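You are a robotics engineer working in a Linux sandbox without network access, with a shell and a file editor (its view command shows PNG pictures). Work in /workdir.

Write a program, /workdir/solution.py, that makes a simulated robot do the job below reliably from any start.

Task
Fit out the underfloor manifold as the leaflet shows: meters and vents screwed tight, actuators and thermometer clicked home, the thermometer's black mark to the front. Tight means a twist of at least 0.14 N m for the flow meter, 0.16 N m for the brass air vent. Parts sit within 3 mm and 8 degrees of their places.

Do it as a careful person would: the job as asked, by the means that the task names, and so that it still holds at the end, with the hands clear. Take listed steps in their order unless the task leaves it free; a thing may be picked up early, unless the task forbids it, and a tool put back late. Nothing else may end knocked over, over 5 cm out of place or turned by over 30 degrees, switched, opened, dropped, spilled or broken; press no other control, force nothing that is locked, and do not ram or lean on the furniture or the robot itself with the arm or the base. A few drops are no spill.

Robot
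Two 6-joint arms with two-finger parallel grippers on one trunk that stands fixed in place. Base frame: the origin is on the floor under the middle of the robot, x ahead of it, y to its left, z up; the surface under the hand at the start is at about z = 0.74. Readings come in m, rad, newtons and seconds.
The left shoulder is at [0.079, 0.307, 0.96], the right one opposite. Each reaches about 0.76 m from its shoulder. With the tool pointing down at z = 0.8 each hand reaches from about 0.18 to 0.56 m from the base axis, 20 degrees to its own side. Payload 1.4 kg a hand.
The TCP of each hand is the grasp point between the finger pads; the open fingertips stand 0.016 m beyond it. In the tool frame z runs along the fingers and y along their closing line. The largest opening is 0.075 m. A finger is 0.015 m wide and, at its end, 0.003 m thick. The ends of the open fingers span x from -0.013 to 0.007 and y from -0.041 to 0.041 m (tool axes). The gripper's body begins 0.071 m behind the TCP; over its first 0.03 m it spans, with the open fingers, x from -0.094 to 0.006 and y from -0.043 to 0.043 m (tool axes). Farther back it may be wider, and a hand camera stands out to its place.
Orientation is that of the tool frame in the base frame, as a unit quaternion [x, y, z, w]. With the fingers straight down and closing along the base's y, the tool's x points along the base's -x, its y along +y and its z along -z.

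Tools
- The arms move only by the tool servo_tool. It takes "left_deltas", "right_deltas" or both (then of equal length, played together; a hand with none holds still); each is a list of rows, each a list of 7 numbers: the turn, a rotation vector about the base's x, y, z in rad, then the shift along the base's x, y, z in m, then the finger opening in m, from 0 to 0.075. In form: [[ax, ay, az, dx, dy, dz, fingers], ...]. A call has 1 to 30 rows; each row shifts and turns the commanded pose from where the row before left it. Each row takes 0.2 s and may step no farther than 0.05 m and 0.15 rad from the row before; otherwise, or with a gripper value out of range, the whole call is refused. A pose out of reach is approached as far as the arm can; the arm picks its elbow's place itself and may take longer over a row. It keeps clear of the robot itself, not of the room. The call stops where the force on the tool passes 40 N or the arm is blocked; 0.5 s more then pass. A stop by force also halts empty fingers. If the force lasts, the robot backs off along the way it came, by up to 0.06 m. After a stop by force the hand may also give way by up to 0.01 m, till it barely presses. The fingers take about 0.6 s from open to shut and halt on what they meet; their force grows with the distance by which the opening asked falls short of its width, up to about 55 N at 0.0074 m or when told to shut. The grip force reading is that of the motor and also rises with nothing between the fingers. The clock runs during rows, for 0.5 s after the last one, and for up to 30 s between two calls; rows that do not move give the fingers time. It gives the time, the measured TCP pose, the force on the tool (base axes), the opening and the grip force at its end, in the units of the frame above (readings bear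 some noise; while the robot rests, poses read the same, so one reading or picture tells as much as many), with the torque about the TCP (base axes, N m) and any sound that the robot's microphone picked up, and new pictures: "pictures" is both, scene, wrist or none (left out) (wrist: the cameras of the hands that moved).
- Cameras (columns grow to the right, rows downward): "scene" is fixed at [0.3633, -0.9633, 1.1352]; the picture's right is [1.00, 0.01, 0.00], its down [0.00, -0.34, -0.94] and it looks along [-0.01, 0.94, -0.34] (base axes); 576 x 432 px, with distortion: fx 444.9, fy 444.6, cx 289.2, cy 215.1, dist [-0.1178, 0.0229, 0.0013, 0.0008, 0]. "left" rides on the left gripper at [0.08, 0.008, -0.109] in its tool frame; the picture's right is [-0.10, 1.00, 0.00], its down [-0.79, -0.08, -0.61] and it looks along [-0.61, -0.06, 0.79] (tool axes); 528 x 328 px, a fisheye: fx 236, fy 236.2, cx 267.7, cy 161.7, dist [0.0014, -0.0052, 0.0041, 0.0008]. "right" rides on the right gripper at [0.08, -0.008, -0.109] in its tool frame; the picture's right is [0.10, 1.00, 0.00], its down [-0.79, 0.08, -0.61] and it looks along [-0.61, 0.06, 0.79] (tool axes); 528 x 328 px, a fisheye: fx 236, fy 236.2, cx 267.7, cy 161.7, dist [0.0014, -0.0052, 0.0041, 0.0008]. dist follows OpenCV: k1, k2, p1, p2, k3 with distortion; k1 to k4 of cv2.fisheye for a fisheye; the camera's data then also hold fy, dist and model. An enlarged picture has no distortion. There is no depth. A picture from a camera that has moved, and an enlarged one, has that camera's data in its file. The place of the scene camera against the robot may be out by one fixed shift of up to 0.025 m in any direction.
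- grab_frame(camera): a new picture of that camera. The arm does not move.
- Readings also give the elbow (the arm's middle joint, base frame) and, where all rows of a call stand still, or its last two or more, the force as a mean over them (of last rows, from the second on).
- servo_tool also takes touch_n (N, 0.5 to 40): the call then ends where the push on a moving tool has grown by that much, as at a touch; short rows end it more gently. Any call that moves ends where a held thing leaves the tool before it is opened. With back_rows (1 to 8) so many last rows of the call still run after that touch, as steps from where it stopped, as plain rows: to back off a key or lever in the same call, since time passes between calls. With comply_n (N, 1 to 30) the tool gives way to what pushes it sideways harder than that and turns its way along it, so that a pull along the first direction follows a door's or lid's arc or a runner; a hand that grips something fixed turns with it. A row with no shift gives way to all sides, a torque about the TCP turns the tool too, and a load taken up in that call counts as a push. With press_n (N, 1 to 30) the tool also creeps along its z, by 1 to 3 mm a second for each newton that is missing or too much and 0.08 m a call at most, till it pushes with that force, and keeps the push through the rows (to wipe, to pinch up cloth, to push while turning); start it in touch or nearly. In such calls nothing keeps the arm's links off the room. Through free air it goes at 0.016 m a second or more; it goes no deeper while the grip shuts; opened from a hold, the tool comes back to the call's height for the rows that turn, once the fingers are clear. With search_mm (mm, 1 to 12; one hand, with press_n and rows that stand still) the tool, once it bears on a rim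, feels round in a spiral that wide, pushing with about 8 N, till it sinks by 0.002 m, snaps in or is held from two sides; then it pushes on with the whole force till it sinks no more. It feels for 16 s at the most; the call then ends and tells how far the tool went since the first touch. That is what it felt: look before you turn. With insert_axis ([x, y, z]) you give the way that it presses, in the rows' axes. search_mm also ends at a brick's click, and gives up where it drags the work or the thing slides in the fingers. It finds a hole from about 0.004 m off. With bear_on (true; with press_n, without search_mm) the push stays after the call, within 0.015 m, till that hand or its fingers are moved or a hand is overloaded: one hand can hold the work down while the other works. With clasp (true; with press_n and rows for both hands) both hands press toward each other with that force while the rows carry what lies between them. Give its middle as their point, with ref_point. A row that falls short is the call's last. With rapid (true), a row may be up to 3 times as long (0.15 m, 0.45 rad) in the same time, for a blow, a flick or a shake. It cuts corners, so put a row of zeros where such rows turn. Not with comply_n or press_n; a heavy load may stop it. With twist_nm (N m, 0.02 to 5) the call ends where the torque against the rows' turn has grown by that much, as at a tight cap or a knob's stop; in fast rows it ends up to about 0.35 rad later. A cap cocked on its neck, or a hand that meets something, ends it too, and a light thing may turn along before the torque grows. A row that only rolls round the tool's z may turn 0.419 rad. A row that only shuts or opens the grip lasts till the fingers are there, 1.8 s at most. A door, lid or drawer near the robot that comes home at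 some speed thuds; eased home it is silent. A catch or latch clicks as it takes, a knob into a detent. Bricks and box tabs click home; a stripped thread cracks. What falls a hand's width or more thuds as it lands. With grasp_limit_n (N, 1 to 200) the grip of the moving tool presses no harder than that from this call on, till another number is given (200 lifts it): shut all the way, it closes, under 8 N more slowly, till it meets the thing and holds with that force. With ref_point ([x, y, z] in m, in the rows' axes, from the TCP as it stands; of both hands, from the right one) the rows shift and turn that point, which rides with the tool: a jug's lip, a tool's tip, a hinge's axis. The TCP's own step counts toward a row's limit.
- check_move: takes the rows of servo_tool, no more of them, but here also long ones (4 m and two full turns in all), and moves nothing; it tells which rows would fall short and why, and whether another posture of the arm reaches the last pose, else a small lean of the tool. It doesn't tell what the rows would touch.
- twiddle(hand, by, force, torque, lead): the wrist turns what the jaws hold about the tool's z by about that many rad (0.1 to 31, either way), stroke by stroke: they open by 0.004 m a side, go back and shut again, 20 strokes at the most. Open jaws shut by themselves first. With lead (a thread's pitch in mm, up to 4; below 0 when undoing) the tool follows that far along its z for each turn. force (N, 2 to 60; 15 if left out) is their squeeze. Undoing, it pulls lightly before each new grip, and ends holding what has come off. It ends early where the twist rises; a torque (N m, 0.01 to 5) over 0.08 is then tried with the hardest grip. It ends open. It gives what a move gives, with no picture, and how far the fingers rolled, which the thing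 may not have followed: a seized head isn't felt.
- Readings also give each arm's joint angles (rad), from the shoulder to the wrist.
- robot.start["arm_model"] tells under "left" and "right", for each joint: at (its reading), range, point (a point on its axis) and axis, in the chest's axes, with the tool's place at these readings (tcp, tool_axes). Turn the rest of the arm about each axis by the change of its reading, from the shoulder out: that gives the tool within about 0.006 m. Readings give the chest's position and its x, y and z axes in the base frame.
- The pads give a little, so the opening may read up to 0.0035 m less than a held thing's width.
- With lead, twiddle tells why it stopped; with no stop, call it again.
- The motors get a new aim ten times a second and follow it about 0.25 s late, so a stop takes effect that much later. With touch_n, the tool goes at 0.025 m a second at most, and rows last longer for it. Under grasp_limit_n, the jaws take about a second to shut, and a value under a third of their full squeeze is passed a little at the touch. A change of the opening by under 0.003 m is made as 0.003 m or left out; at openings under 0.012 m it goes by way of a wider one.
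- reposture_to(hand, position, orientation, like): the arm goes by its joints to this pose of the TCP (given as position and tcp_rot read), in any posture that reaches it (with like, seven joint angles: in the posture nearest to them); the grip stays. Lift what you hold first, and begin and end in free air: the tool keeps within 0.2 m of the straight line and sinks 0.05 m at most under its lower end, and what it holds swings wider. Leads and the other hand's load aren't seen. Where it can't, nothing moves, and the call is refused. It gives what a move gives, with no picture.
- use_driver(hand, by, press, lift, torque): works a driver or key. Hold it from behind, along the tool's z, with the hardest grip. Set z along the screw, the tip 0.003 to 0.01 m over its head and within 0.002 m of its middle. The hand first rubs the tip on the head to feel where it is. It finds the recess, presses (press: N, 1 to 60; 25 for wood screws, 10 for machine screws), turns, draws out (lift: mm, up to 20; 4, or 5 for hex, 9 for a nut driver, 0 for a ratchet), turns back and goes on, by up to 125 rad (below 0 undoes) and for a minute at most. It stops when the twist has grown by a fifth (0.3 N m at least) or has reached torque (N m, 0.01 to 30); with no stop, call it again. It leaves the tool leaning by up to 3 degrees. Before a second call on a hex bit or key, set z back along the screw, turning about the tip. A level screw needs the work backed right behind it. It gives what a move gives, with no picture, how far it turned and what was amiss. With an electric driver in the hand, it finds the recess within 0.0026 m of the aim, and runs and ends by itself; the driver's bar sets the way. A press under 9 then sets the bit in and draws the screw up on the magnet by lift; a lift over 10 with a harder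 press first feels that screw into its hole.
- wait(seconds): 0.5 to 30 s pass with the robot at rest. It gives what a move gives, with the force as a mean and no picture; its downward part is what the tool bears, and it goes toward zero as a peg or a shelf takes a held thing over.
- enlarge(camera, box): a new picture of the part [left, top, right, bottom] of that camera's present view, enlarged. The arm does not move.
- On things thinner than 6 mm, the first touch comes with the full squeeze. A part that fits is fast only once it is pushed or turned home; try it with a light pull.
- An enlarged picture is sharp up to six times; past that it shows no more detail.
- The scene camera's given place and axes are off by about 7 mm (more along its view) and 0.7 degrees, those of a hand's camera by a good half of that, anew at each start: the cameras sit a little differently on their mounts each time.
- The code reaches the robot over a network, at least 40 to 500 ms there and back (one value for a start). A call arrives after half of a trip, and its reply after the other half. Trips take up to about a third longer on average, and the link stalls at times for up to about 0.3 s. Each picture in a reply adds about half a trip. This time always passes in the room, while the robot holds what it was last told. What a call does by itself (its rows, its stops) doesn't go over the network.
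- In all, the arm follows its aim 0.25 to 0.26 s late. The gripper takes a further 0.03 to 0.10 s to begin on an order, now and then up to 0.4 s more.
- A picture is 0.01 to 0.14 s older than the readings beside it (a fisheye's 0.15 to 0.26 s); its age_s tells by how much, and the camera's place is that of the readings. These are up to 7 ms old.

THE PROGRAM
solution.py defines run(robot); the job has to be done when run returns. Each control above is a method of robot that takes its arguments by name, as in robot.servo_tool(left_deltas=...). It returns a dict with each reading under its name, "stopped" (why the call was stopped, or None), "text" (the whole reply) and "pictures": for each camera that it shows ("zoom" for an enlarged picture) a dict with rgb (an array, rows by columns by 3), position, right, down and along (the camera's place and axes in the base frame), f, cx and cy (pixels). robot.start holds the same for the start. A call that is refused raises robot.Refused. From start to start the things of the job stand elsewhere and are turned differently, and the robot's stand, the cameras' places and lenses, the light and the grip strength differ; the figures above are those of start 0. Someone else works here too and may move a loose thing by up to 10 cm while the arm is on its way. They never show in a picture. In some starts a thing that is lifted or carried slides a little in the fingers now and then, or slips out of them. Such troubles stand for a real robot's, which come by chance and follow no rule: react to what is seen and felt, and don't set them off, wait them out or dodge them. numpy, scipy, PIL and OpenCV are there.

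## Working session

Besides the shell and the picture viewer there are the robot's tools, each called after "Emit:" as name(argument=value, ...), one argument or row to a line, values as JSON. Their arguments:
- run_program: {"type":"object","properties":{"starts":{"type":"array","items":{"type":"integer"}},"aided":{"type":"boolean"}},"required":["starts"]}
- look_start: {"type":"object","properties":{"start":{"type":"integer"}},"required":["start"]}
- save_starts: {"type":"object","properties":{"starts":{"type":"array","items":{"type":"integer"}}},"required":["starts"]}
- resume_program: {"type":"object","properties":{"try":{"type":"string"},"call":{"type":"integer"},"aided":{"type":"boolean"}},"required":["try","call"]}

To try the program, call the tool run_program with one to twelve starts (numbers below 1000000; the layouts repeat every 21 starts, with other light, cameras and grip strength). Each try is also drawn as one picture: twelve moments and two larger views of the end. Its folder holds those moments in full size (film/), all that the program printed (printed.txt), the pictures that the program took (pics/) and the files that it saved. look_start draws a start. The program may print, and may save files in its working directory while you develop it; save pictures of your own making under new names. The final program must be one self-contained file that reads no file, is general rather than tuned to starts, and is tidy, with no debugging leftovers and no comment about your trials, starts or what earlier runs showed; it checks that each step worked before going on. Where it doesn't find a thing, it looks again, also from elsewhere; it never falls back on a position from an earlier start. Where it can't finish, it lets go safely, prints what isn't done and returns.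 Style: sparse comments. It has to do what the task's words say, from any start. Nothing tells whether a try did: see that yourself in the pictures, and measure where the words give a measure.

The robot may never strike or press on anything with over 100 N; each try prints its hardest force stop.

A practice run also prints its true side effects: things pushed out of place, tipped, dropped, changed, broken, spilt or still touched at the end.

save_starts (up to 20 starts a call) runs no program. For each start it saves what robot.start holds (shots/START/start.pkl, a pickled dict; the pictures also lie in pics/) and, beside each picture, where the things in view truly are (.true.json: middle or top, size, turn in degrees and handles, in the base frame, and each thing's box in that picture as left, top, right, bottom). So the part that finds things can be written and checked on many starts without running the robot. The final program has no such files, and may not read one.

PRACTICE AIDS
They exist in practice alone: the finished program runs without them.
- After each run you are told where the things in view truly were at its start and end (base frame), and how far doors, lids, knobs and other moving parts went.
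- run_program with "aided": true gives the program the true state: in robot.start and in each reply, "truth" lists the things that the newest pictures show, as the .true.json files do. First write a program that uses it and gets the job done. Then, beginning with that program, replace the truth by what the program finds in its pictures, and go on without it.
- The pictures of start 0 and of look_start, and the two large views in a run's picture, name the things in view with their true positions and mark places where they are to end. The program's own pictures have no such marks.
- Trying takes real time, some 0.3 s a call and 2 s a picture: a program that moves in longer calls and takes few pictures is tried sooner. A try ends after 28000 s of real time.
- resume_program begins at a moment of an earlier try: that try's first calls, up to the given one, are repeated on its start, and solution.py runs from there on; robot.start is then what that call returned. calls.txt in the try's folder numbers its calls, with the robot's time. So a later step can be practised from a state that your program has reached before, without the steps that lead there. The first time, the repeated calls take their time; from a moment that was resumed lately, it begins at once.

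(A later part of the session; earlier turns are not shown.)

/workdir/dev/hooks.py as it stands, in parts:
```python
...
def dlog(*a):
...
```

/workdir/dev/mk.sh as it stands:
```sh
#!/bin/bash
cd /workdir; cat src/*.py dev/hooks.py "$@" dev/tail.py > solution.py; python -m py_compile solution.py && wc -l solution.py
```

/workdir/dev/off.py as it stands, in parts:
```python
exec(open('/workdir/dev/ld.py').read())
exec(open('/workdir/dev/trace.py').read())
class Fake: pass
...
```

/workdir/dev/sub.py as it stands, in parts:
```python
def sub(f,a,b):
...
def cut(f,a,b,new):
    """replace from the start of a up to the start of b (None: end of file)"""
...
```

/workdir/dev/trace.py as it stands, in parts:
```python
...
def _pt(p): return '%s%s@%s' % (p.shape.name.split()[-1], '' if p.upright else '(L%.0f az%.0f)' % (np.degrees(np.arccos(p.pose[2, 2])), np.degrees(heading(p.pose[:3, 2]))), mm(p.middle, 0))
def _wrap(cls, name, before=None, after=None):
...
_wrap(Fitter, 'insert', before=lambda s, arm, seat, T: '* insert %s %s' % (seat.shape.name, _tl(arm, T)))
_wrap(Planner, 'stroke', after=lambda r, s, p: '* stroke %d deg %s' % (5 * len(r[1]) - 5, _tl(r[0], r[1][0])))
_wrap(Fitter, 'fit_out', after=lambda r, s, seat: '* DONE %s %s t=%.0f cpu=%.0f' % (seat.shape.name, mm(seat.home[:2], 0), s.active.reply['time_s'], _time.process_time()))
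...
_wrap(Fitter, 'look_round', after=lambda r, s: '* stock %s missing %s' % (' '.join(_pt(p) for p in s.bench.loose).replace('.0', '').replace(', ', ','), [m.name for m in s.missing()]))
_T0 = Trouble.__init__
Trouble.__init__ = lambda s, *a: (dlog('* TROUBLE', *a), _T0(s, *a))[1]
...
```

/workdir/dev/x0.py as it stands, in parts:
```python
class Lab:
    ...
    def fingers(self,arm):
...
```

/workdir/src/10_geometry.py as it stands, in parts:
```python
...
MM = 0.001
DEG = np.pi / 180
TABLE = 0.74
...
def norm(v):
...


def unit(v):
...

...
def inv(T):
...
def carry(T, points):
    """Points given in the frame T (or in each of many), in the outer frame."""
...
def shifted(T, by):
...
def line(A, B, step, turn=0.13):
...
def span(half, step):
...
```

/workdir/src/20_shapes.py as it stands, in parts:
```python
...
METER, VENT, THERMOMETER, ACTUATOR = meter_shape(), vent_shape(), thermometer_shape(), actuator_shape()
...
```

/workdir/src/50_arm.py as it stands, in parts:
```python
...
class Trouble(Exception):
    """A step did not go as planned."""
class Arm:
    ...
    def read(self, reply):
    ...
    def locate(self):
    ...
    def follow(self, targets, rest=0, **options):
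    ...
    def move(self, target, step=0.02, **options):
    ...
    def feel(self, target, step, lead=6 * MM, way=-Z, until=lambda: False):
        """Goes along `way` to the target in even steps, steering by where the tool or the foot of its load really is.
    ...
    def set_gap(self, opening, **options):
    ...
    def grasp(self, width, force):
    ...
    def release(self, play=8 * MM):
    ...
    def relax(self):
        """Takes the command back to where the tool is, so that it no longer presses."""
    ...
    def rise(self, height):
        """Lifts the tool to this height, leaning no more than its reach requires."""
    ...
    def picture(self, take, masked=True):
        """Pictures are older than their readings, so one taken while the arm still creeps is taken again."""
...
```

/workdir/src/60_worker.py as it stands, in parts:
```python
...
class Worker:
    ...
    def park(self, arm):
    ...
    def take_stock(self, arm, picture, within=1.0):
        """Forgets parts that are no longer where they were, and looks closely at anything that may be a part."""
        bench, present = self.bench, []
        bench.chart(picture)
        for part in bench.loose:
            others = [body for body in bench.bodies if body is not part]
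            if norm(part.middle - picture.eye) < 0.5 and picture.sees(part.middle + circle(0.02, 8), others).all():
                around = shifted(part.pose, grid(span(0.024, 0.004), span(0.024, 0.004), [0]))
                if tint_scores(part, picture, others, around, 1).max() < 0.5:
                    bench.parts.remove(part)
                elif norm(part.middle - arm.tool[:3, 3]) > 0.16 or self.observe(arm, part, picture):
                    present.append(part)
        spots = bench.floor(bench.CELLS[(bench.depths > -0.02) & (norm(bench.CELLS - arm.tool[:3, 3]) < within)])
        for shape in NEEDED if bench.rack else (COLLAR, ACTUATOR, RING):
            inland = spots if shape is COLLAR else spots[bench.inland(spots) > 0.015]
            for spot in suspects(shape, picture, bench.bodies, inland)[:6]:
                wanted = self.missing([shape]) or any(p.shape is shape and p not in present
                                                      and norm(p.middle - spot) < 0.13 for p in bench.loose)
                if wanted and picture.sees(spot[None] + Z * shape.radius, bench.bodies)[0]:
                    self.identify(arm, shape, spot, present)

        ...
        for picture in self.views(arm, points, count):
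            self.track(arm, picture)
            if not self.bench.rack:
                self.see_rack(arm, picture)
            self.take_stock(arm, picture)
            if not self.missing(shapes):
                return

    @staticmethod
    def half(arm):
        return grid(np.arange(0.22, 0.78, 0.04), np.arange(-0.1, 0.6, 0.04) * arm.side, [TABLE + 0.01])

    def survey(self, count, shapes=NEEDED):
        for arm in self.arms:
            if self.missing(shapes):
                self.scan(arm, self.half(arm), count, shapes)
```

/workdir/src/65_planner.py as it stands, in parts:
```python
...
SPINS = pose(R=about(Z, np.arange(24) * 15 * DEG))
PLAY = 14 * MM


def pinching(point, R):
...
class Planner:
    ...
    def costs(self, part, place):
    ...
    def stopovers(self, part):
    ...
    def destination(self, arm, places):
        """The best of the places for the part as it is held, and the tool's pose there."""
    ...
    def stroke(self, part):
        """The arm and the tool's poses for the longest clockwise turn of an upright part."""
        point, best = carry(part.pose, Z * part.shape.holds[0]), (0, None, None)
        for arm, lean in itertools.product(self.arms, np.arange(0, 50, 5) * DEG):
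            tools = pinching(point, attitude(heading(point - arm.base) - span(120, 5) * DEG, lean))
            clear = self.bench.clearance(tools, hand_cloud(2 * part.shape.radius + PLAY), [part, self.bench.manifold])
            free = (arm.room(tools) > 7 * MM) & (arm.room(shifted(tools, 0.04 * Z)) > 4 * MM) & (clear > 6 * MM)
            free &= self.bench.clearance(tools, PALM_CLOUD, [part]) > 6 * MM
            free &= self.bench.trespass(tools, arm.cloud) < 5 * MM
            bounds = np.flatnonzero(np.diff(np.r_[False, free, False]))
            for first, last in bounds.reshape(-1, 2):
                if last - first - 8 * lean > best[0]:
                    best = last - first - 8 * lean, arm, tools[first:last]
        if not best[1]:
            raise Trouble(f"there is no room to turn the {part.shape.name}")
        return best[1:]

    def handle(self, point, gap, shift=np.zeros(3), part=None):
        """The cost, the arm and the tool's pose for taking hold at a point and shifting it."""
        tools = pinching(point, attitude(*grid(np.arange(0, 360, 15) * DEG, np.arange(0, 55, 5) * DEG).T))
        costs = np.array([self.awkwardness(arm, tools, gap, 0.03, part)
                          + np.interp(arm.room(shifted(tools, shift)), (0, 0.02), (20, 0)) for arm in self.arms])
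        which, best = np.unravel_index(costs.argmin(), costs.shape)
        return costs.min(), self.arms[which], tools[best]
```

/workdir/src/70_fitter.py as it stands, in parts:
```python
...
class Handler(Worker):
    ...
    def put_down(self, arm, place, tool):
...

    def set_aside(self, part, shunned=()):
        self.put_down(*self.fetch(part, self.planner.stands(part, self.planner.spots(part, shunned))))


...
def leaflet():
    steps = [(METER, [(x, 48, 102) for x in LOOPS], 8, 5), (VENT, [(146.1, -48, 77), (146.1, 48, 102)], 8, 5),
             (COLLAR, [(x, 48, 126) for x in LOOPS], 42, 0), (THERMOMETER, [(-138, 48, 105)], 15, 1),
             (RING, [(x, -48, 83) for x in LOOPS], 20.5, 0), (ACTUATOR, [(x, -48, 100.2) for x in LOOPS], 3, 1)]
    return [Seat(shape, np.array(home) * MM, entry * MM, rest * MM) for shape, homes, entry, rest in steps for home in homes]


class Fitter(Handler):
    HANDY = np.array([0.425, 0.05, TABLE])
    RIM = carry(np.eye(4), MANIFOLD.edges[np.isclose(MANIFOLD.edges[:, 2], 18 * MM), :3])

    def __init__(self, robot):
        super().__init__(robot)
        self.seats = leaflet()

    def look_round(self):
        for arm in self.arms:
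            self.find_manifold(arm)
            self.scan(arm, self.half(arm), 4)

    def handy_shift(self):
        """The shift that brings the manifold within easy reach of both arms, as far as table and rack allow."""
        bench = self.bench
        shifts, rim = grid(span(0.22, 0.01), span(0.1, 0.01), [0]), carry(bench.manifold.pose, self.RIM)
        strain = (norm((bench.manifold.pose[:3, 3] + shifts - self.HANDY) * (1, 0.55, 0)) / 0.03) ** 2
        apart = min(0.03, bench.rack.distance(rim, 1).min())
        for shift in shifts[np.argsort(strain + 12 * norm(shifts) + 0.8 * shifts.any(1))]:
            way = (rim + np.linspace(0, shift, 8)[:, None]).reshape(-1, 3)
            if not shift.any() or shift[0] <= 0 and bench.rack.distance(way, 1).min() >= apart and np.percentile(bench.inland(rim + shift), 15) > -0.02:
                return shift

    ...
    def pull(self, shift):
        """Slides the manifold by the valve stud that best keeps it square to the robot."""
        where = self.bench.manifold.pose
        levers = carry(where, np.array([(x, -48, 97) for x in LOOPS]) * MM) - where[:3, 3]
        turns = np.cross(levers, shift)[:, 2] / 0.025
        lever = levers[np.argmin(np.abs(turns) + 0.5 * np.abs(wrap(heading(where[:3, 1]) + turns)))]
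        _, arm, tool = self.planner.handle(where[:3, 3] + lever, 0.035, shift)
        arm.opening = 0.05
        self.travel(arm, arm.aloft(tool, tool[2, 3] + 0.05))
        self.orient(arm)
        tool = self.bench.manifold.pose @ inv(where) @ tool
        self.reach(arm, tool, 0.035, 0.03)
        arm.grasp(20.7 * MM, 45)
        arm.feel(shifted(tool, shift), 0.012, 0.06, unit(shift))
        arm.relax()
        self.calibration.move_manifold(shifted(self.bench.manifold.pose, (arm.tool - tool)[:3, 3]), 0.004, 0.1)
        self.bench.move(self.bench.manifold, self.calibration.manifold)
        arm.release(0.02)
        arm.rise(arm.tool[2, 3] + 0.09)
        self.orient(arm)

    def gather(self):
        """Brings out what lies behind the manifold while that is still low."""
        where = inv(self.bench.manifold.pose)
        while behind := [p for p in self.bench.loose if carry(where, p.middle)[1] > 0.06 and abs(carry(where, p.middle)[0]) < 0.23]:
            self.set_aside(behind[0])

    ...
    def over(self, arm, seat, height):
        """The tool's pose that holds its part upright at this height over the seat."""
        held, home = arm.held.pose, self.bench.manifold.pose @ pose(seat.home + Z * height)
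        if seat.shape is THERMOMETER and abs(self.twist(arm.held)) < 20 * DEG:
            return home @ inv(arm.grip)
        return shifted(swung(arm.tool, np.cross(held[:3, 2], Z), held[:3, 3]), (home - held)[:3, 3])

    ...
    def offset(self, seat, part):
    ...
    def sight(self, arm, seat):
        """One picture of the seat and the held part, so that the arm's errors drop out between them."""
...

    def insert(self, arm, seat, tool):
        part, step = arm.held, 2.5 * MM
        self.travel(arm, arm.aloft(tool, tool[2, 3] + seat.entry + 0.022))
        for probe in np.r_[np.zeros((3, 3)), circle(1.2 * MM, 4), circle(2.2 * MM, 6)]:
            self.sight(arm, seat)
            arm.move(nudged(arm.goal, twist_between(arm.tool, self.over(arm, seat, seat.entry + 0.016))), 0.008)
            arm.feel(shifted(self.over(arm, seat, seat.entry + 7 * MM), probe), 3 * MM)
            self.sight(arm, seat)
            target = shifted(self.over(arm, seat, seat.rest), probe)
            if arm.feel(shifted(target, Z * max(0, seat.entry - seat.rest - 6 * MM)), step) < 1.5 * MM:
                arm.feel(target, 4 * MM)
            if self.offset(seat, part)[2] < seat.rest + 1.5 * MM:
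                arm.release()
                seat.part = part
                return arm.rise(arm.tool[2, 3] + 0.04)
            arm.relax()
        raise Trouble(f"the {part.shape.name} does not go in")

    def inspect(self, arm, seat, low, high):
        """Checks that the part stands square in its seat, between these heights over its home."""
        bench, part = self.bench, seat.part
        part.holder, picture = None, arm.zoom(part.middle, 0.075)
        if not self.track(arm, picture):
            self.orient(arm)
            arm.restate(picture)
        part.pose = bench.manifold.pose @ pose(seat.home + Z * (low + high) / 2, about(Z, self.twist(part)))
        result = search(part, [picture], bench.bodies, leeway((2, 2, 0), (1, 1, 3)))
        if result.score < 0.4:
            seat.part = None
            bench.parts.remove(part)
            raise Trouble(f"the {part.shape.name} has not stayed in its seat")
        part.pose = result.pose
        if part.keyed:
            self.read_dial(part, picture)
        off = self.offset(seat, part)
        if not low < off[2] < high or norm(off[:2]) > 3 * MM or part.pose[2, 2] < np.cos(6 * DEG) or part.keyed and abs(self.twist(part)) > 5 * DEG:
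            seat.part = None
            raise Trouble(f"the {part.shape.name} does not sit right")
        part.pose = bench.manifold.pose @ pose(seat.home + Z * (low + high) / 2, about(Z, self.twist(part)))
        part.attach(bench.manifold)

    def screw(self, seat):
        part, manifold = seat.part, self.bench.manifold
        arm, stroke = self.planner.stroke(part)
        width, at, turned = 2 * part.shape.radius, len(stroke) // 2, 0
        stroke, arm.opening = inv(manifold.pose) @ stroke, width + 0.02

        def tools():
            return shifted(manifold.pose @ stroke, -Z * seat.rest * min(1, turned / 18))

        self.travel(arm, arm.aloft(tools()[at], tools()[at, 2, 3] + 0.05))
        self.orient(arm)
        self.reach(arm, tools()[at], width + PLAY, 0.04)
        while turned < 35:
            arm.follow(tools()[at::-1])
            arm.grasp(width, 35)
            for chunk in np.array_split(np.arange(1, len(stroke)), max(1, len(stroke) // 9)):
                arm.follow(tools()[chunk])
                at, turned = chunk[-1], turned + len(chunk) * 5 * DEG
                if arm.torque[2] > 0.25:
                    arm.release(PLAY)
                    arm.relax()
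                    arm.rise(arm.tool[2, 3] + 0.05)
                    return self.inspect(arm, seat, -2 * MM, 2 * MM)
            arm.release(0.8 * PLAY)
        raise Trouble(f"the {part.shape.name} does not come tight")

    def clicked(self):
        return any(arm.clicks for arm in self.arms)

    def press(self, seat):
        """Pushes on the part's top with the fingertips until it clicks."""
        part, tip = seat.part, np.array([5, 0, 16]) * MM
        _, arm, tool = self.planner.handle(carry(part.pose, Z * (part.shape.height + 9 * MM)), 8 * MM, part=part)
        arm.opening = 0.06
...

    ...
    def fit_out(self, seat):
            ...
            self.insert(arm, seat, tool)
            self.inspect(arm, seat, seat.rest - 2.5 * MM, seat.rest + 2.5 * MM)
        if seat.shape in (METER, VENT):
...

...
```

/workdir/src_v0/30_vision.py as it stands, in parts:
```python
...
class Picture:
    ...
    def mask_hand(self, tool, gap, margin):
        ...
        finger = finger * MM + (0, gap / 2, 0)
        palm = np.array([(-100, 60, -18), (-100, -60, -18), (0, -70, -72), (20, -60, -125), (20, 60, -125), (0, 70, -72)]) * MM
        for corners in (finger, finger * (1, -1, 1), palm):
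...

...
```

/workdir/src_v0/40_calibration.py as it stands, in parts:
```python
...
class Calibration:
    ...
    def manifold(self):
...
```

View /tmp/rem146.png

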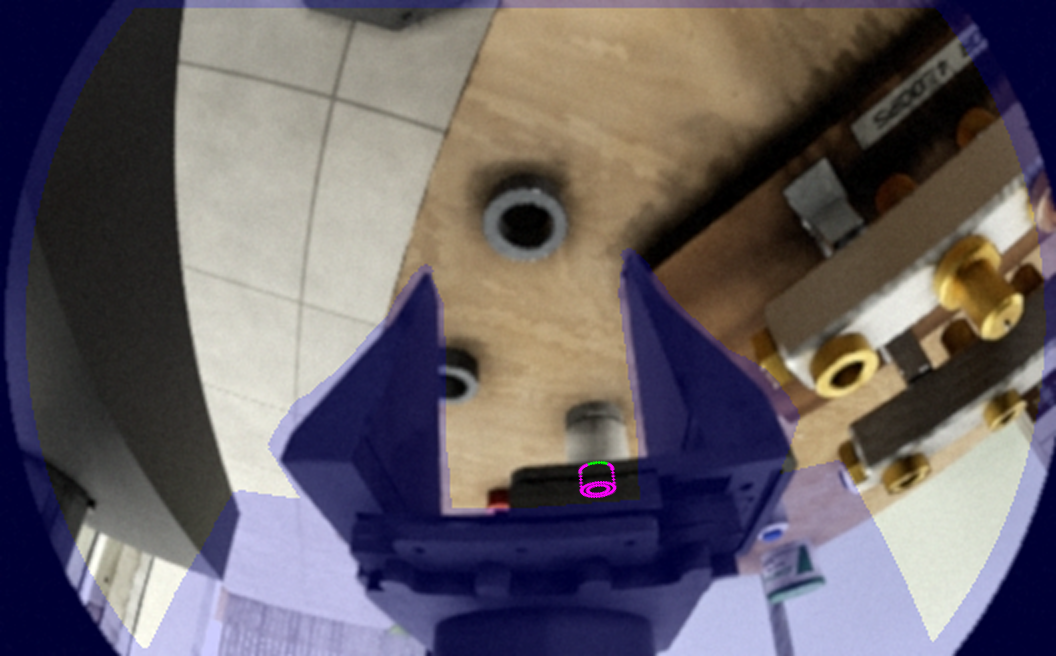

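```bash
cd /workdir && cat > /tmp/e.py <<'EOF'
exec(open('/workdir/dev/sub.py').read())
sub('30_','(-100, 60, -18), (-100, -60, -18)','(-100, 60, 10), (-100, -60, 10)')
sub('60_','if norm(part.middle - picture.eye) < 0.5 and picture.sees','if norm(part.middle - picture.eye) < 0.33 and picture.sees')
sub('70_','(THERMOMETER, [(-138, 48, 105)], 15, 1)','(THERMOMETER, [(-138, 48, 102.7)], 17.3, 5)')
# stroke in steps of 8 degrees
sub('65_','''PLAY = 14 * MM
''','''PLAY = 14 * MM
TURN_STEP = 8 * DEG
''')
sub('65_','- span(120, 5) * DEG, lean))','- span(120 * DEG, TURN_STEP), lean))')
sub('65_','''                if last - first - 8 * lean > best[0]:
                    best = last - first - 8 * lean, arm, tools[first:last]''','''                if last - first - 5 * lean > best[0]:
                    best = last - first - 5 * lean, arm, tools[first:last]''')
sub('65_','point, best = carry(part.pose, Z * part.shape.holds[0]), (0, None, None)','point, best = carry(part.pose, Z * part.shape.holds[0]), (3, None, None)')
sub('65_','''        """The cost, the arm and the tool's pose for taking hold at a point and shifting it."""''','''        """The arm and the tool's pose for taking hold at a point and shifting it, best along the fingers."""''')
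sub('65_','''        which, best = np.unravel_index(costs.argmin(), costs.shape)
        return costs.min(), self.arms[which], tools[best]''','''        which, best = np.unravel_index(np.argmin(costs - 3 * np.abs(tools[:, :3, 2] @ unit(shift))), costs.shape)
        return self.arms[which], tools[best]''')
sub('70_','_, arm, tool = self.planner.handle(where','arm, tool = self.planner.handle(where')
sub('70_','_, arm, tool = self.planner.handle(carry','arm, tool = self.planner.handle(carry')
sub('70_','arm.feel(shifted(tool, shift), 0.012, 0.06, unit(shift))','arm.feel(shifted(tool, shift), 0.012, 0.1, unit(shift), until=lambda: norm(arm.force) > 32)')
cut('70_','''            for chunk in np.array_split(np.arange(1, len(stroke)), max''','''            arm.release(0.8 * PLAY)''','''            for chunk in np.array_split(np.arange(1, len(stroke) - 1), max(1, len(stroke) // 7)):
                arm.follow(tools()[chunk], grasp_limit_n=self.RUN_DOWN[part.shape])
                at, turned = chunk[-1], turned + len(chunk) * TURN_STEP
                if arm.torque[2] > 0.15 and self.tighten(arm, tools()[at + 1]):
                    arm.release(PLAY)
                    arm.relax()
                    arm.rise(arm.tool[2, 3] + 0.05)
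                    return self.inspect(arm, seat, -2 * MM, 2 * MM)
''')
sub('70_','arm.grasp(width, 35)','arm.grasp(width, self.RUN_DOWN[part.shape])')
sub('70_','''    def clicked(self):''','''    @staticmethod
    def tighten(arm, end):
        """Turns on by degrees with the hardest grip. The reading has to exceed the twist asked for by the wrist's friction."""
        arm.set_gap(0, grasp_limit_n=200)
        twists = [arm.torque[2]]
        for tool in line(arm.goal, end, 0.01, DEG):
            if min(twists[-2:]) > 0.34:
                return True
            arm.follow([tool])
            twists.append(arm.torque[2])
        return np.median(twists[-5:]) > 0.24

    def clicked(self):''')
sub('70_','''    HANDY = np.array([0.425, 0.05, TABLE])
''','''    HANDY = np.array([0.425, 0.05, TABLE])
    RUN_DOWN = {METER: 40, VENT: 30}  # grips that slip before a thread can strip
''')
# hands emptied
sub('70_','''    def set_aside(self, part, shunned=()):''','''    def unload(self):
        for arm in self.arms:
            if arm.held:
                self.put_down(arm, *self.planner.destination(arm, self.planner.stopovers(arm.held)))

    def set_aside(self, part, shunned=()):''')
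sub('70_','''        bench = self.bench
        for _ in range(12):''','''        bench = self.bench
        self.unload()
        for _ in range(12):''')
sub('70_','''        where = inv(self.bench.manifold.pose)
        while behind''','''        self.unload()
        where = inv(self.bench.manifold.pose)
        while behind''')
sub('70_','''        for arm in self.arms:
            if arm.held:
                self.put_down(arm, *self.planner.destination(arm, self.planner.stopovers(arm.held)))
            self.park(arm)''','''        self.unload()
        for arm in self.arms:
            self.park(arm)''')
# vision check before release
sub('70_','''            if self.offset(seat, part)[2] < seat.rest + 1.5 * MM:
''','''            if self.offset(seat, part)[2] < seat.rest + 1.5 * MM and (seat.entry > 5 * MM or self.centred(arm, seat)):
''')
sub('70_','''    def insert(self, arm, seat, tool):''','''    def centred(self, arm, seat):
        """A look that the calibration does not keep: a hand that bears on something is bent more than it reads."""
        calibration = self.calibration
        kept = calibration.state.copy(), calibration.covariance
        self.sight(arm, seat)
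        off = self.offset(seat, arm.held)
        calibration.state, calibration.covariance = kept
        self.bench.move(self.bench.manifold, calibration.manifold)
        arm.locate()
        return norm(off[:2]) < 2 * MM and off[2] < seat.rest + 1.5 * MM

    def insert(self, arm, seat, tool):''')
sub('70_','self.inspect(arm, seat, seat.rest - 2.5 * MM, seat.rest + 2.5 * MM)','self.inspect(arm, seat, seat.rest)')
sub('70_','return self.inspect(arm, seat, -2 * MM, 2 * MM)','return self.inspect(arm, seat)')
sub('70_','        self.inspect(arm, seat, -2 * MM, 2 * MM)\n        if not self.clicked','        self.inspect(arm, seat, 0 if self.clicked() else seat.rest)\n        if not self.clicked')
sub('70_','''    def inspect(self, arm, seat, low, high):
        """Checks that the part stands square in its seat, between these heights over its home."""''','''    def inspect(self, arm, seat, height=0):
        """Checks that the part stands square in its seat, no higher than this over its home."""''')
s=open('/workdir/src/70_fitter.py').read().replace('Z * (low + high) / 2','Z * height').replace('if not low < off[2] < high or norm','if not -3 * MM < off[2] < height + 2.5 * MM or norm');open('/workdir/src/70_fitter.py','w').write(s)
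sub('dev/trace.py','(5 * len(r[1]) - 5,','(8 * len(r[1]) - 8,')
sub('dev/trace.py','_T0 = Trouble.__init__','''_wrap(Fitter, 'centred', after=lambda r, *a: '* centred %s' % r)
_tight = Fitter.tighten
Fitter.tighten = staticmethod(lambda arm, end: (lambda t0, r: (dlog('* tighten', t0, r, arm.torque[2]), r)[1])(arm.torque[2], _tight(arm, end)))
_ts = Worker.take_stock
def _ts2(s, *a):
    b = list(s.bench.parts); _ts(s, *a)
    rem = [p for p in b if p not in s.bench.parts]; add = [p for p in s.bench.parts if p not in b]
    far = lambda A, B: [_pt(p) for p in A if all(norm(p.middle - o.middle) > .012 for o in B)]
    if far(rem, add) or far(add, rem): dlog('* stock' if far(rem, add) else '  stock', '-', *far(rem, add), '+', *far(add, rem))
Worker.take_stock = _ts2
_T0 = Trouble.__init__''')
EOF
python /tmp/e.py && timeout 500 python dev/dry.py 4 && dev/mk.sh dev/trace.py
```

```text
4 done 19 sim 1758 calls 1186 cpu 53 {'put_down': 6, 'TROUBLE': 0, 'LIMIT': 0}
2139 solution.py
```

Emit:
run_program(
  starts=[21,22,23,24,26,27,28,30],
)

```text
start 21: the program ran to its end; ended at 269 s after 209 calls; force stops 0; side effects: none; picture: runs/014_start21/film.png
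truly, at the start (base frame, m): underfloor manifold middle [0.518, -0.005, 0.8], turned -91.0 degrees; red locking collar middle [0.36, 0.054, 0.749], turned -32.0 degrees; red locking collar middle [0.674, -0.023, 0.749], turned -51.0 degrees; red locking collar middle [0.355, -0.237, 0.749], turned 21.0 degrees; red locking collar middle [0.33, -0.387, 0.749], turned -42.0 degrees; grey adapter ring middle [0.283, -0.278, 0.747], turned 73.0 degrees; grey adapter ring middle [0.493, -0.352, 0.747], turned 143.0 degrees; grey adapter ring middle [0.365, -0.17, 0.747], turned 162.0 degrees; grey adapter ring middle [0.41, -0.475, 0.747], turned 49.0 degrees; flow meter middle [0.426, 0.425, 0.787], turned -85.0 degrees; flow meter middle [0.486, 0.43, 0.787], turned -85.0 degrees; flow meter middle [0.431, 0.371, 0.787], turned -85.0 degrees; flow meter middle [0.491, 0.376, 0.787], turned -85.0 degrees; brass air vent middle [0.441, 0.313, 0.784], turned -85.0 degrees; brass air vent middle [0.51, 0.319, 0.784], turned -85.0 degrees; dial thermometer middle [0.569, 0.402, 0.761], turned -85.0 degrees
truly, at the end (base frame, m): underfloor manifold middle [0.43, 0.037, 0.8], turned -91.0 degrees; red locking collar middle [0.334, -0.556, 0.749], turned -153.0 degrees; red locking collar middle [0.674, -0.023, 0.749], turned -51.0 degrees; red locking collar middle [0.355, -0.237, 0.749], turned 21.0 degrees; red locking collar middle [0.33, -0.387, 0.749], turned -42.0 degrees; grey adapter ring middle [0.283, -0.278, 0.747], turned 73.0 degrees; grey adapter ring middle [0.493, -0.352, 0.747], turned 143.0 degrees; grey adapter ring middle [0.407, -0.389, 0.747], turned 57.0 degrees; grey adapter ring middle [0.41, -0.475, 0.747], turned 49.0 degrees; flow meter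 middle [0.426, 0.425, 0.787], turned -85.0 degrees; flow meter middle [0.486, 0.43, 0.787], turned -85.0 degrees; flow meter middle [0.431, 0.371, 0.787], turned -85.0 degrees; flow meter middle [0.491, 0.376, 0.787], turned -85.0 degrees; brass air vent middle [0.441, 0.313, 0.784], turned -85.0 degrees; brass air vent middle [0.51, 0.319, 0.784], turned -85.0 degrees; dial thermometer middle [0.569, 0.402, 0.761], turned -85.0 degrees
Setback: the locking collar is hard to get at.
Setback: there is no way to get at the locking collar.
Setback: there is no way to get at the locking collar.
Setback: the locking collar is hard to get at.
Setback: there is no way to get at the locking collar.
Setback: there is no way to get at the locking collar.
Setback: the locking collar is hard to get at.
Setback: there is no way to get at the locking collar.
Setback: there is no way to get at the locking collar.
Setback: the locking collar is hard to get at.
Not done: flow meter, flow meter, flow meter, flow meter, air vent, air vent, locking collar, locking collar, locking collar, locking collar, thermometer, adapter ring, adapter ring, adapter ring, adapter ring, actuator, actuator, actuator, actuator.

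start 22: the program ran to its end; ended at 2480 s after 1821 calls; force stops 0; side effects: ufh head3 is still touched; picture: runs/014_start22/film.png
truly, at the start (base frame, m): underfloor manifold middle [0.541, 0.026, 0.8], turned -92.0 degrees; red locking collar middle [0.349, 0.094, 0.749], turned -87.0 degrees; red locking collar middle [0.384, 0.001, 0.749], turned -7.0 degrees; red locking collar middle [0.327, -0.051, 0.749], turned -128.0 degrees; red locking collar middle [0.355, 0.15, 0.749], turned 30.0 degrees; grey adapter ring middle [0.47, -0.397, 0.747], turned 145.0 degrees; grey adapter ring middle [0.403, -0.138, 0.747], turned 179.0 degrees; grey adapter ring middle [0.607, -0.403, 0.747], turned -89.0 degrees; grey adapter ring middle [0.413, -0.236, 0.747], turned 73.0 degrees; flow meter middle [0.401, 0.444, 0.787], turned -74.0 degrees; flow meter middle [0.459, 0.461, 0.787], turned -74.0 degrees; flow meter middle [0.417, 0.391, 0.787], turned -74.0 degrees; flow meter middle [0.474, 0.408, 0.787], turned -74.0 degrees; brass air vent middle [0.438, 0.337, 0.784], turned -74.0 degrees; brass air vent middle [0.505, 0.356, 0.784], turned -74.0 degrees; dial thermometer middle [0.545, 0.45, 0.761], turned -74.0 degrees
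truly, at the end (base frame, m): underfloor manifold middle [0.436, 0.051, 0.8], turned -90.0 degrees; red locking collar middle [0.483, 0.023, 0.875], turned -99.0 degrees; red locking collar middle [0.484, -0.032, 0.875], turned -48.0 degrees; red locking collar middle [0.484, 0.079, 0.875], turned -156.0 degrees; red locking collar middle [0.483, 0.133, 0.875], turned 33.0 degrees; grey adapter ring middle [0.388, 0.022, 0.83], turned -124.0 degrees; grey adapter ring middle [0.388, 0.078, 0.83], turned -149.0 degrees; grey adapter ring middle [0.388, -0.033, 0.83], turned -29.0 degrees; grey adapter ring middle [0.388, 0.133, 0.83], turned 105.0 degrees; flow meter middle [0.483, 0.079, 0.875], turned -148.0 degrees; flow meter middle [0.483, 0.134, 0.875], turned -17.0 degrees; flow meter middle [0.484, 0.024, 0.875], turned -134.0 degrees; flow meter middle [0.484, -0.031, 0.875], turned -132.0 degrees; brass air vent middle [0.485, -0.095, 0.872], turned -135.0 degrees; brass air vent middle [0.389, -0.096, 0.847], turned -138.0 degrees; dial thermometer middle [0.482, 0.189, 0.859], turned -89.0 degrees
Setback: the flow meter is not where it was.
Setback: the manifold is not where it was.
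Setback: the manifold is not where it was.
Setback: the manifold is not where it was.
Setback: the actuator does not go in.
Setback: the actuator sits awkwardly in the fingers.
Setback: the actuator sits awkwardly in the fingers.
Setback: the actuator sits awkwardly in the fingers.
Setback: the actuator sits awkwardly in the fingers.
Setback: the actuator sits awkwardly in the fingers.
Setback: the actuator sits awkwardly in the fingers.
Setback: the actuator sits awkwardly in the fingers.
Setback: the actuator sits awkwardly in the fingers.
Setback: the actuator sits awkwardly in the fingers.
Setback: the actuator sits awkwardly in the fingers.
Setback: the actuator sits awkwardly in the fingers.
Setback: the actuator sits awkwardly in the fingers.
Setback: the actuator sits awkwardly in the fingers.
Setback: the actuator sits awkwardly in the fingers.
Setback: the actuator sits awkwardly in the fingers.
Setback: the actuator sits awkwardly in the fingers.
Setback: the actuator sits awkwardly in the fingers.
Setback: the actuator sits awkwardly in the fingers.
Setback: the actuator sits awkwardly in the fingers.
Not done: actuator.

start 23: the program ran to its end; ended at 490 s after 303 calls; force stops 0; side effects: none; picture: runs/014_start23/film.png
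truly, at the start (base frame, m): underfloor manifold middle [0.572, 0.009, 0.8], turned -91.0 degrees; red locking collar middle [0.769, 0.235, 0.749], turned 177.0 degrees; red locking collar middle [0.346, -0.181, 0.749], turned 156.0 degrees; red locking collar middle [0.343, 0.079, 0.749], turned -13.0 degrees; red locking collar middle [0.356, -0.064, 0.749], turned 64.0 degrees; grey adapter ring middle [0.586, -0.414, 0.747], turned 112.0 degrees; grey adapter ring middle [0.414, -0.119, 0.747], turned 101.0 degrees; grey adapter ring middle [0.407, 0.056, 0.747], turned 130.0 degrees; grey adapter ring middle [0.414, -0.479, 0.747], turned 92.0 degrees; flow meter middle [0.409, 0.416, 0.787], turned -96.0 degrees; flow meter middle [0.468, 0.41, 0.787], turned -96.0 degrees; flow meter middle [0.403, 0.361, 0.787], turned -96.0 degrees; flow meter middle [0.463, 0.355, 0.787], turned -96.0 degrees; brass air vent middle [0.403, 0.303, 0.784], turned -96.0 degrees; brass air vent middle [0.472, 0.296, 0.784], turned -96.0 degrees; dial thermometer middle [0.545, 0.367, 0.761], turned -96.0 degrees
truly, at the end (base frame, m): underfloor manifold middle [0.439, 0.016, 0.8], turned -84.0 degrees; red locking collar middle [0.769, 0.235, 0.749], turned 177.0 degrees; red locking collar middle [0.401, -0.283, 0.749], turned 131.0 degrees; red locking collar middle [0.45, 0.522, 0.749], turned 62.0 degrees; red locking collar middle [0.356, -0.568, 0.749], turned -26.0 degrees; grey adapter ring middle [0.586, -0.414, 0.747], turned 112.0 degrees; grey adapter ring middle [0.491, -0.419, 0.747], turned 12.0 degrees; grey adapter ring middle [0.386, -0.374, 0.747], turned 40.0 degrees; grey adapter ring middle [0.414, -0.479, 0.747], turned 92.0 degrees; flow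 meter middle [0.409, 0.416, 0.787], turned -96.0 degrees; flow meter middle [0.468, 0.41, 0.787], turned -96.0 degrees; flow meter middle [0.403, 0.361, 0.787], turned -96.0 degrees; flow meter middle [0.463, 0.355, 0.787], turned -96.0 degrees; brass air vent middle [0.403, 0.303, 0.784], turned -96.0 degrees; brass air vent middle [0.472, 0.296, 0.784], turned -96.0 degrees; dial thermometer middle [0.545, 0.367, 0.761], turned -96.0 degrees
Setback: the locking collar has moved.
Setback: there is no way to get at the locking collar.
Setback: there is no way to get at the locking collar.
Setback: there is no way to get at the locking collar.
Setback: there is no way to get at the locking collar.
Setback: there is no way to get at the locking collar.
Setback: there is no way to get at the locking collar.
Setback: there is no way to get at the locking collar.
Setback: there is no way to get at the locking collar.
Setback: there is no way to get at the locking collar.
Setback: there is no way to get at the locking collar.
Not done: flow meter, flow meter, flow meter, flow meter, air vent, air vent, locking collar, locking collar, locking collar, locking collar, thermometer, adapter ring, adapter ring, adapter ring, adapter ring, actuator, actuator, actuator, actuator.

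start 24: the program ran to its end; ended at 1916 s after 1231 calls; force stops 0; side effects: none; picture: runs/014_start24/film.png
truly, at the start (base frame, m): underfloor manifold middle [0.494, 0.077, 0.8], turned -94.0 degrees; red locking collar middle [0.262, 0.199, 0.749], turned 17.0 degrees; red locking collar middle [0.289, -0.091, 0.749], turned -67.0 degrees; red locking collar middle [0.316, 0.072, 0.749], turned -144.0 degrees; red locking collar middle [0.336, 0.21, 0.749], turned 166.0 degrees; grey adapter ring middle [0.312, -0.39, 0.747], turned 171.0 degrees; grey adapter ring middle [0.327, -0.032, 0.747], turned -102.0 degrees; grey adapter ring middle [0.463, -0.312, 0.747], turned -46.0 degrees; grey adapter ring middle [0.568, -0.387, 0.747], turned -91.0 degrees; flow meter middle [0.27, 0.465, 0.787], turned -55.0 degrees; flow meter middle [0.32, 0.5, 0.787], turned -55.0 degrees; flow meter middle [0.302, 0.42, 0.787], turned -55.0 degrees; flow meter middle [0.351, 0.455, 0.787], turned -55.0 degrees; brass air vent middle [0.339, 0.376, 0.784], turned -55.0 degrees; brass air vent middle [0.397, 0.416, 0.784], turned -55.0 degrees; dial thermometer middle [0.405, 0.517, 0.761], turned -55.0 degrees
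truly, at the end (base frame, m): underfloor manifold middle [0.418, 0.055, 0.8], turned -96.0 degrees; red locking collar middle [0.262, 0.199, 0.749], turned 17.0 degrees; red locking collar middle [0.466, -0.414, 0.749], turned -113.0 degrees; red locking collar middle [0.265, 0.121, 0.749], turned -144.0 degrees; red locking collar middle [0.513, 0.368, 0.749], turned -164.0 degrees; grey adapter ring middle [0.312, -0.39, 0.747], turned 171.0 degrees; grey adapter ring middle [0.263, -0.026, 0.747], turned -72.0 degrees; grey adapter ring middle [0.463, -0.312, 0.747], turned -46.0 degrees; grey adapter ring middle [0.568, -0.387, 0.747], turned -91.0 degrees; flow meter middle [0.462, 0.022, 0.875], turned 172.0 degrees; flow meter middle [0.474, 0.132, 0.875], turned -162.0 degrees; flow meter middle [0.457, -0.032, 0.875], turned -142.0 degrees; flow meter middle [0.468, 0.077, 0.875], turned -94.0 degrees; brass air vent middle [0.45, -0.096, 0.877], turned -142.0 degrees; brass air vent middle [0.355, -0.086, 0.847], turned -126.0 degrees; dial thermometer middle [0.405, 0.517, 0.761], turned -55.0 degrees
Setback: the manifold is not where it was.
Setback: the manifold is not where it was.
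Setback: the manifold is not where it was.
Setback: the manifold is not where it was.
Setback: the manifold is not where it was.
Setback: the manifold is not where it was.
Setback: the manifold is not where it was.
Setback: the manifold is not where it was.
Setback: the manifold is not where it was.
Setback: the manifold is not where it was.
Setback: the manifold is not where it was.
Setback: the manifold is not where it was.
Setback: the manifold is not where it was.
Setback: the manifold is not where it was.
Setback: the manifold is not where it was.
Not done: air vent, locking collar, locking collar, locking collar, locking collar, thermometer, adapter ring, adapter ring, adapter ring, adapter ring, actuator, actuator, actuator, actuator.

start 26: the program ran to its end; ended at 166 s after 135 calls; force stops 0; side effects: ufh collar0 is still touched; picture: runs/014_start26/film.png
truly, at the start (base frame, m): underfloor manifold middle [0.505, -0.01, 0.8], turned -88.0 degrees; red locking collar middle [0.355, 0.065, 0.749], turned 34.0 degrees; red locking collar middle [0.299, 0.112, 0.749], turned 147.0 degrees; red locking collar middle [0.321, -0.065, 0.749], turned -49.0 degrees; grey adapter ring middle [0.692, -0.282, 0.747], turned 2.0 degrees; grey adapter ring middle [0.52, -0.423, 0.747], turned 93.0 degrees; grey adapter ring middle [0.384, -0.384, 0.747], turned 79.0 degrees; grey adapter ring middle [0.367, -0.321, 0.747], turned 53.0 degrees; flow meter middle [0.447, 0.368, 0.787], turned -79.0 degrees; flow meter middle [0.506, 0.379, 0.787], turned -79.0 degrees; flow meter middle [0.458, 0.314, 0.787], turned -79.0 degrees; flow meter middle [0.516, 0.326, 0.787], turned -79.0 degrees; brass air vent middle [0.474, 0.258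, 0.784], turned -79.0 degrees; brass air vent middle [0.542, 0.272, 0.784], turned -79.0 degrees; dial thermometer middle [0.591, 0.361, 0.761], turned -79.0 degrees; white actuator middle [0.516, -0.301, 0.759], turned -102.0 degrees
truly, at the end (base frame, m): underfloor manifold middle [0.505, -0.01, 0.8], turned -88.0 degrees; red locking collar middle [0.369, 0.065, 0.981], turned 32.0 degrees; red locking collar middle [0.649, 0.071, 0.749], turned -58.0 degrees; red locking collar middle [0.353, -0.5, 0.749], turned 41.0 degrees; red locking collar middle [0.321, -0.065, 0.749], turned -49.0 degrees; grey adapter ring middle [0.692, -0.282, 0.747], turned 2.0 degrees; grey adapter ring middle [0.52, -0.423, 0.747], turned 93.0 degrees; grey adapter ring middle [0.384, -0.384, 0.747], turned 79.0 degrees; grey adapter ring middle [0.367, -0.321, 0.747], turned 53.0 degrees; flow meter middle [0.447, 0.368, 0.787], turned -79.0 degrees; flow meter middle [0.506, 0.379, 0.787], turned -79.0 degrees; flow meter middle [0.458, 0.314, 0.787], turned -79.0 degrees; flow meter middle [0.516, 0.326, 0.787], turned -79.0 degrees; brass air vent middle [0.474, 0.258, 0.784], turned -79.0 degrees; brass air vent middle [0.542, 0.272, 0.784], turned -79.0 degrees; dial thermometer middle [0.591, 0.361, 0.761], turned -79.0 degrees
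Setback: the locking collar sits awkwardly in the fingers.
Setback: the locking collar sits awkwardly in the fingers.
Setback: the locking collar sits awkwardly in the fingers.
Setback: the locking collar sits awkwardly in the fingers.
Setback: the locking collar sits awkwardly in the fingers.
Setback: the locking collar sits awkwardly in the fingers.
Setback: the locking collar sits awkwardly in the fingers.
Setback: the locking collar sits awkwardly in the fingers.
Setback: the locking collar sits awkwardly in the fingers.
Setback: the locking collar sits awkwardly in the fingers.
Setback: the locking collar sits awkwardly in the fingers.
Setback: the locking collar sits awkwardly in the fingers.
Setback: the locking collar sits awkwardly in the fingers.
Setback: the locking collar sits awkwardly in the fingers.
Setback: the locking collar sits awkwardly in the fingers.
Setback: the locking collar sits awkwardly in the fingers.
Setback: the locking collar sits awkwardly in the fingers.
Setback: the locking collar sits awkwardly in the fingers.
Setback: the locking collar sits awkwardly in the fingers.
Setback: the locking collar sits awkwardly in the fingers.
Not done: flow meter, flow meter, flow meter, flow meter, air vent, air vent, locking collar, locking collar, locking collar, locking collar, thermometer, adapter ring, adapter ring, adapter ring, adapter ring, actuator, actuator, actuator, actuator.

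start 27: the program ran to its end; ended at 830 s after 552 calls; force stops 0; side effects: none; picture: runs/014_start27/film.png
truly, at the start (base frame, m): underfloor manifold middle [0.455, 0.118, 0.8], turned -91.0 degrees; red locking collar middle [0.267, 0.138, 0.749], turned -32.0 degrees; red locking collar middle [0.591, 0.139, 0.749], turned 144.0 degrees; red locking collar middle [0.249, -0.053, 0.749], turned -68.0 degrees; red locking collar middle [0.3, -0.109, 0.749], turned 95.0 degrees; grey adapter ring middle [0.224, 0.052, 0.747], turned -116.0 degrees; grey adapter ring middle [0.294, -0.17, 0.747], turned 125.0 degrees; grey adapter ring middle [0.61, 0.068, 0.747], turned -163.0 degrees; grey adapter ring middle [0.656, -0.353, 0.747], turned -72.0 degrees; flow meter middle [0.342, 0.518, 0.787], turned -77.0 degrees; flow meter middle [0.4, 0.531, 0.787], turned -77.0 degrees; flow meter middle [0.354, 0.464, 0.787], turned -77.0 degrees; flow meter middle [0.412, 0.477, 0.787], turned -77.0 degrees; brass air vent middle [0.371, 0.408, 0.784], turned -77.0 degrees; brass air vent middle [0.44, 0.424, 0.784], turned -77.0 degrees; dial thermometer middle [0.486, 0.514, 0.761], turned -77.0 degrees
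truly, at the end (base frame, m): underfloor manifold middle [0.435, 0.072, 0.8], turned -91.0 degrees; red locking collar middle [0.267, 0.138, 0.749], turned -32.0 degrees; red locking collar middle [0.48, 0.343, 0.749], turned -143.0 degrees; red locking collar middle [0.249, -0.053, 0.749], turned -68.0 degrees; red locking collar middle [0.298, -0.089, 0.749], turned 95.0 degrees; grey adapter ring middle [0.224, 0.052, 0.747], turned -116.0 degrees; grey adapter ring middle [0.457, -0.332, 0.747], turned 80.0 degrees; grey adapter ring middle [0.281, -0.212, 0.747], turned -162.0 degrees; grey adapter ring middle [0.656, -0.353, 0.747], turned -72.0 degrees; flow meter middle [0.408, 0.083, 0.769], turned -12.0 degrees; flow meter middle [0.4, 0.531, 0.787], turned -77.0 degrees; flow meter middle [0.354, 0.464, 0.787], turned -77.0 degrees; flow meter middle [0.412, 0.477, 0.787], turned -77.0 degrees; brass air vent middle [0.371, 0.408, 0.784], turned -77.0 degrees; brass air vent middle [0.44, 0.424, 0.784], turned -77.0 degrees; dial thermometer middle [0.486, 0.514, 0.761], turned -77.0 degrees
Setback: the adapter ring is not where it was.
Setback: the flow meter is not where it was.
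Setback: the fingers did not close on the part as expected.
Setback: the fingers did not close on the part as expected.
Setback: the fingers did not close on the part as expected.
Setback: the fingers did not close on the part as expected.
Setback: the fingers did not close on the part as expected.
Setback: the fingers did not close on the part as expected.
Setback: the fingers did not close on the part as expected.
Setback: the fingers did not close on the part as expected.
Setback: the fingers did not close on the part as expected.
Not done: flow meter, flow meter, flow meter, flow meter, air vent, air vent, locking collar, locking collar, locking collar, locking collar, thermometer, adapter ring, adapter ring, adapter ring, adapter ring, actuator, actuator, actuator, actuator.

start 28: the program ran to its end; ended at 1485 s after 1038 calls; force stops 0; side effects: none; picture: runs/014_start28/film.png
truly, at the start (base frame, m): underfloor manifold middle [0.562, 0.028, 0.8], turned -90.0 degrees; red locking collar middle [0.384, 0.217, 0.749], turned 53.0 degrees; red locking collar middle [0.325, -0.166, 0.749], turned 3.0 degrees; red locking collar middle [0.339, 0.088, 0.749], turned -142.0 degrees; grey adapter ring middle [0.463, -0.401, 0.747], turned -27.0 degrees; grey adapter ring middle [0.552, -0.384, 0.747], turned 35.0 degrees; grey adapter ring middle [0.373, -0.065, 0.747], turned -131.0 degrees; grey adapter ring middle [0.443, -0.324, 0.747], turned 98.0 degrees; flow meter middle [0.433, 0.401, 0.787], turned -61.0 degrees; flow meter middle [0.485, 0.43, 0.787], turned -61.0 degrees; flow meter middle [0.46, 0.353, 0.787], turned -61.0 degrees; flow meter middle [0.512, 0.382, 0.787], turned -61.0 degrees; brass air vent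 middle [0.493, 0.305, 0.784], turned -61.0 degrees; brass air vent middle [0.554, 0.339, 0.784], turned -61.0 degrees; dial thermometer middle [0.572, 0.439, 0.761], turned -61.0 degrees; white actuator middle [0.546, -0.241, 0.765], turned -87.0 degrees
truly, at the end (base frame, m): underfloor manifold middle [0.44, 0.016, 0.8], turned -92.0 degrees; red locking collar middle [0.49, 0.098, 0.875], turned 21.0 degrees; red locking collar middle [0.713, 0.058, 0.749], turned 179.0 degrees; red locking collar middle [0.486, -0.014, 0.875], turned 16.0 degrees; red locking collar middle [0.488, 0.043, 0.875], turned -103.0 degrees; grey adapter ring middle [0.463, -0.401, 0.747], turned -27.0 degrees; grey adapter ring middle [0.552, -0.384, 0.747], turned 35.0 degrees; grey adapter ring middle [0.354, -0.421, 0.747], turned 170.0 degrees; grey adapter ring middle [0.443, -0.324, 0.747], turned 98.0 degrees; flow meter middle [0.489, 0.042, 0.875], turned -121.0 degrees; flow meter middle [0.491, 0.097, 0.875], turned -108.0 degrees; flow meter middle [0.485, -0.068, 0.875], turned -132.0 degrees; flow meter middle [0.487, -0.013, 0.875], turned -115.0 degrees; brass air vent middle [0.482, -0.131, 0.872], turned -123.0 degrees; brass air vent middle [0.386, -0.128, 0.847], turned -109.0 degrees; dial thermometer middle [0.572, 0.439, 0.761], turned -61.0 degrees
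Setback: the locking collar has moved.
Setback: there is no way to get at the locking collar.
Setback: there is no way to get at the locking collar.
Setback: there is no way to get at the locking collar.
Setback: there is no way to get at the locking collar.
Setback: there is no way to get at the locking collar.
Setback: there is no way to get at the locking collar.
Setback: there is no way to get at the locking collar.
Setback: there is no way to get at the locking collar.
Setback: there is no way to get at the locking collar.
Setback: there is no way to get at the locking collar.
Not done: locking collar, thermometer, adapter ring, adapter ring, adapter ring, adapter ring, actuator, actuator, actuator, actuator.

start 30: the program ran to its end; ended at 1549 s after 1149 calls; force stops 0; side effects: none; picture: runs/014_start30/film.png
truly, at the start (base frame, m): underfloor manifold middle [0.61, 0.0, 0.8], turned -90.0 degrees; red locking collar middle [0.454, 0.098, 0.749], turned 74.0 degrees; red locking collar middle [0.407, 0.289, 0.749], turned 87.0 degrees; red locking collar middle [0.395, -0.19, 0.749], turned -135.0 degrees; grey adapter ring middle [0.408, -0.059, 0.747], turned 29.0 degrees; grey adapter ring middle [0.496, -0.369, 0.747], turned -180.0 degrees; grey adapter ring middle [0.463, -0.161, 0.747], turned -24.0 degrees; grey adapter ring middle [0.424, -0.259, 0.747], turned 93.0 degrees; flow meter middle [0.49, 0.375, 0.787], turned -82.0 degrees; flow meter middle [0.55, 0.383, 0.787], turned -82.0 degrees; flow meter middle [0.498, 0.32, 0.787], turned -82.0 degrees; flow meter middle [0.557, 0.329, 0.787], turned -82.0 degrees; brass air vent middle [0.511, 0.264, 0.784], turned -82.0 degrees; brass air vent middle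 [0.58, 0.273, 0.784], turned -82.0 degrees; dial thermometer middle [0.634, 0.36, 0.761], turned -82.0 degrees; white actuator middle [0.572, -0.27, 0.759], turned 118.0 degrees
truly, at the end (base frame, m): underfloor manifold middle [0.459, -0.011, 0.8], turned -96.0 degrees; red locking collar middle [0.517, 0.066, 0.875], turned 108.0 degrees; red locking collar middle [0.749, -0.115, 0.749], turned 69.0 degrees; red locking collar middle [0.51, 0.01, 0.875], turned 51.0 degrees; red locking collar middle [0.505, -0.044, 0.875], turned -112.0 degrees; grey adapter ring middle [0.448, 0.562, 0.747], turned 103.0 degrees; grey adapter ring middle [0.496, -0.369, 0.747], turned -180.0 degrees; grey adapter ring middle [0.392, -0.382, 0.747], turned -128.0 degrees; grey adapter ring middle [0.42, -0.309, 0.747], turned 108.0 degrees; flow meter middle [0.51, 0.011, 0.875], turned -139.0 degrees; flow meter middle [0.516, 0.065, 0.875], turned -124.0 degrees; flow meter middle [0.498, -0.099, 0.875], turned -115.0 degrees; flow meter middle [0.504, -0.044, 0.875], turned -143.0 degrees; brass air vent middle [0.491, -0.162, 0.872], turned -99.0 degrees; brass air vent middle [0.395, -0.151, 0.847], turned -129.0 degrees; dial thermometer middle [0.634, 0.36, 0.761], turned -82.0 degrees
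Setback: there is no way to get at the locking collar.
Setback: there is no way to get at the locking collar.
Setback: there is no way to get at the locking collar.
Setback: there is no way to get at the locking collar.
Setback: there is no way to get at the locking collar.
Setback: there is no way to get at the locking collar.
Setback: there is no way to get at the locking collar.
Setback: there is no way to get at the locking collar.
Setback: there is no way to get at the locking collar.
Setback: there is no way to get at the locking collar.
Not done: locking collar, thermometer, adapter ring, adapter ring, adapter ring, adapter ring, actuator, actuator, actuator, actuator.
```

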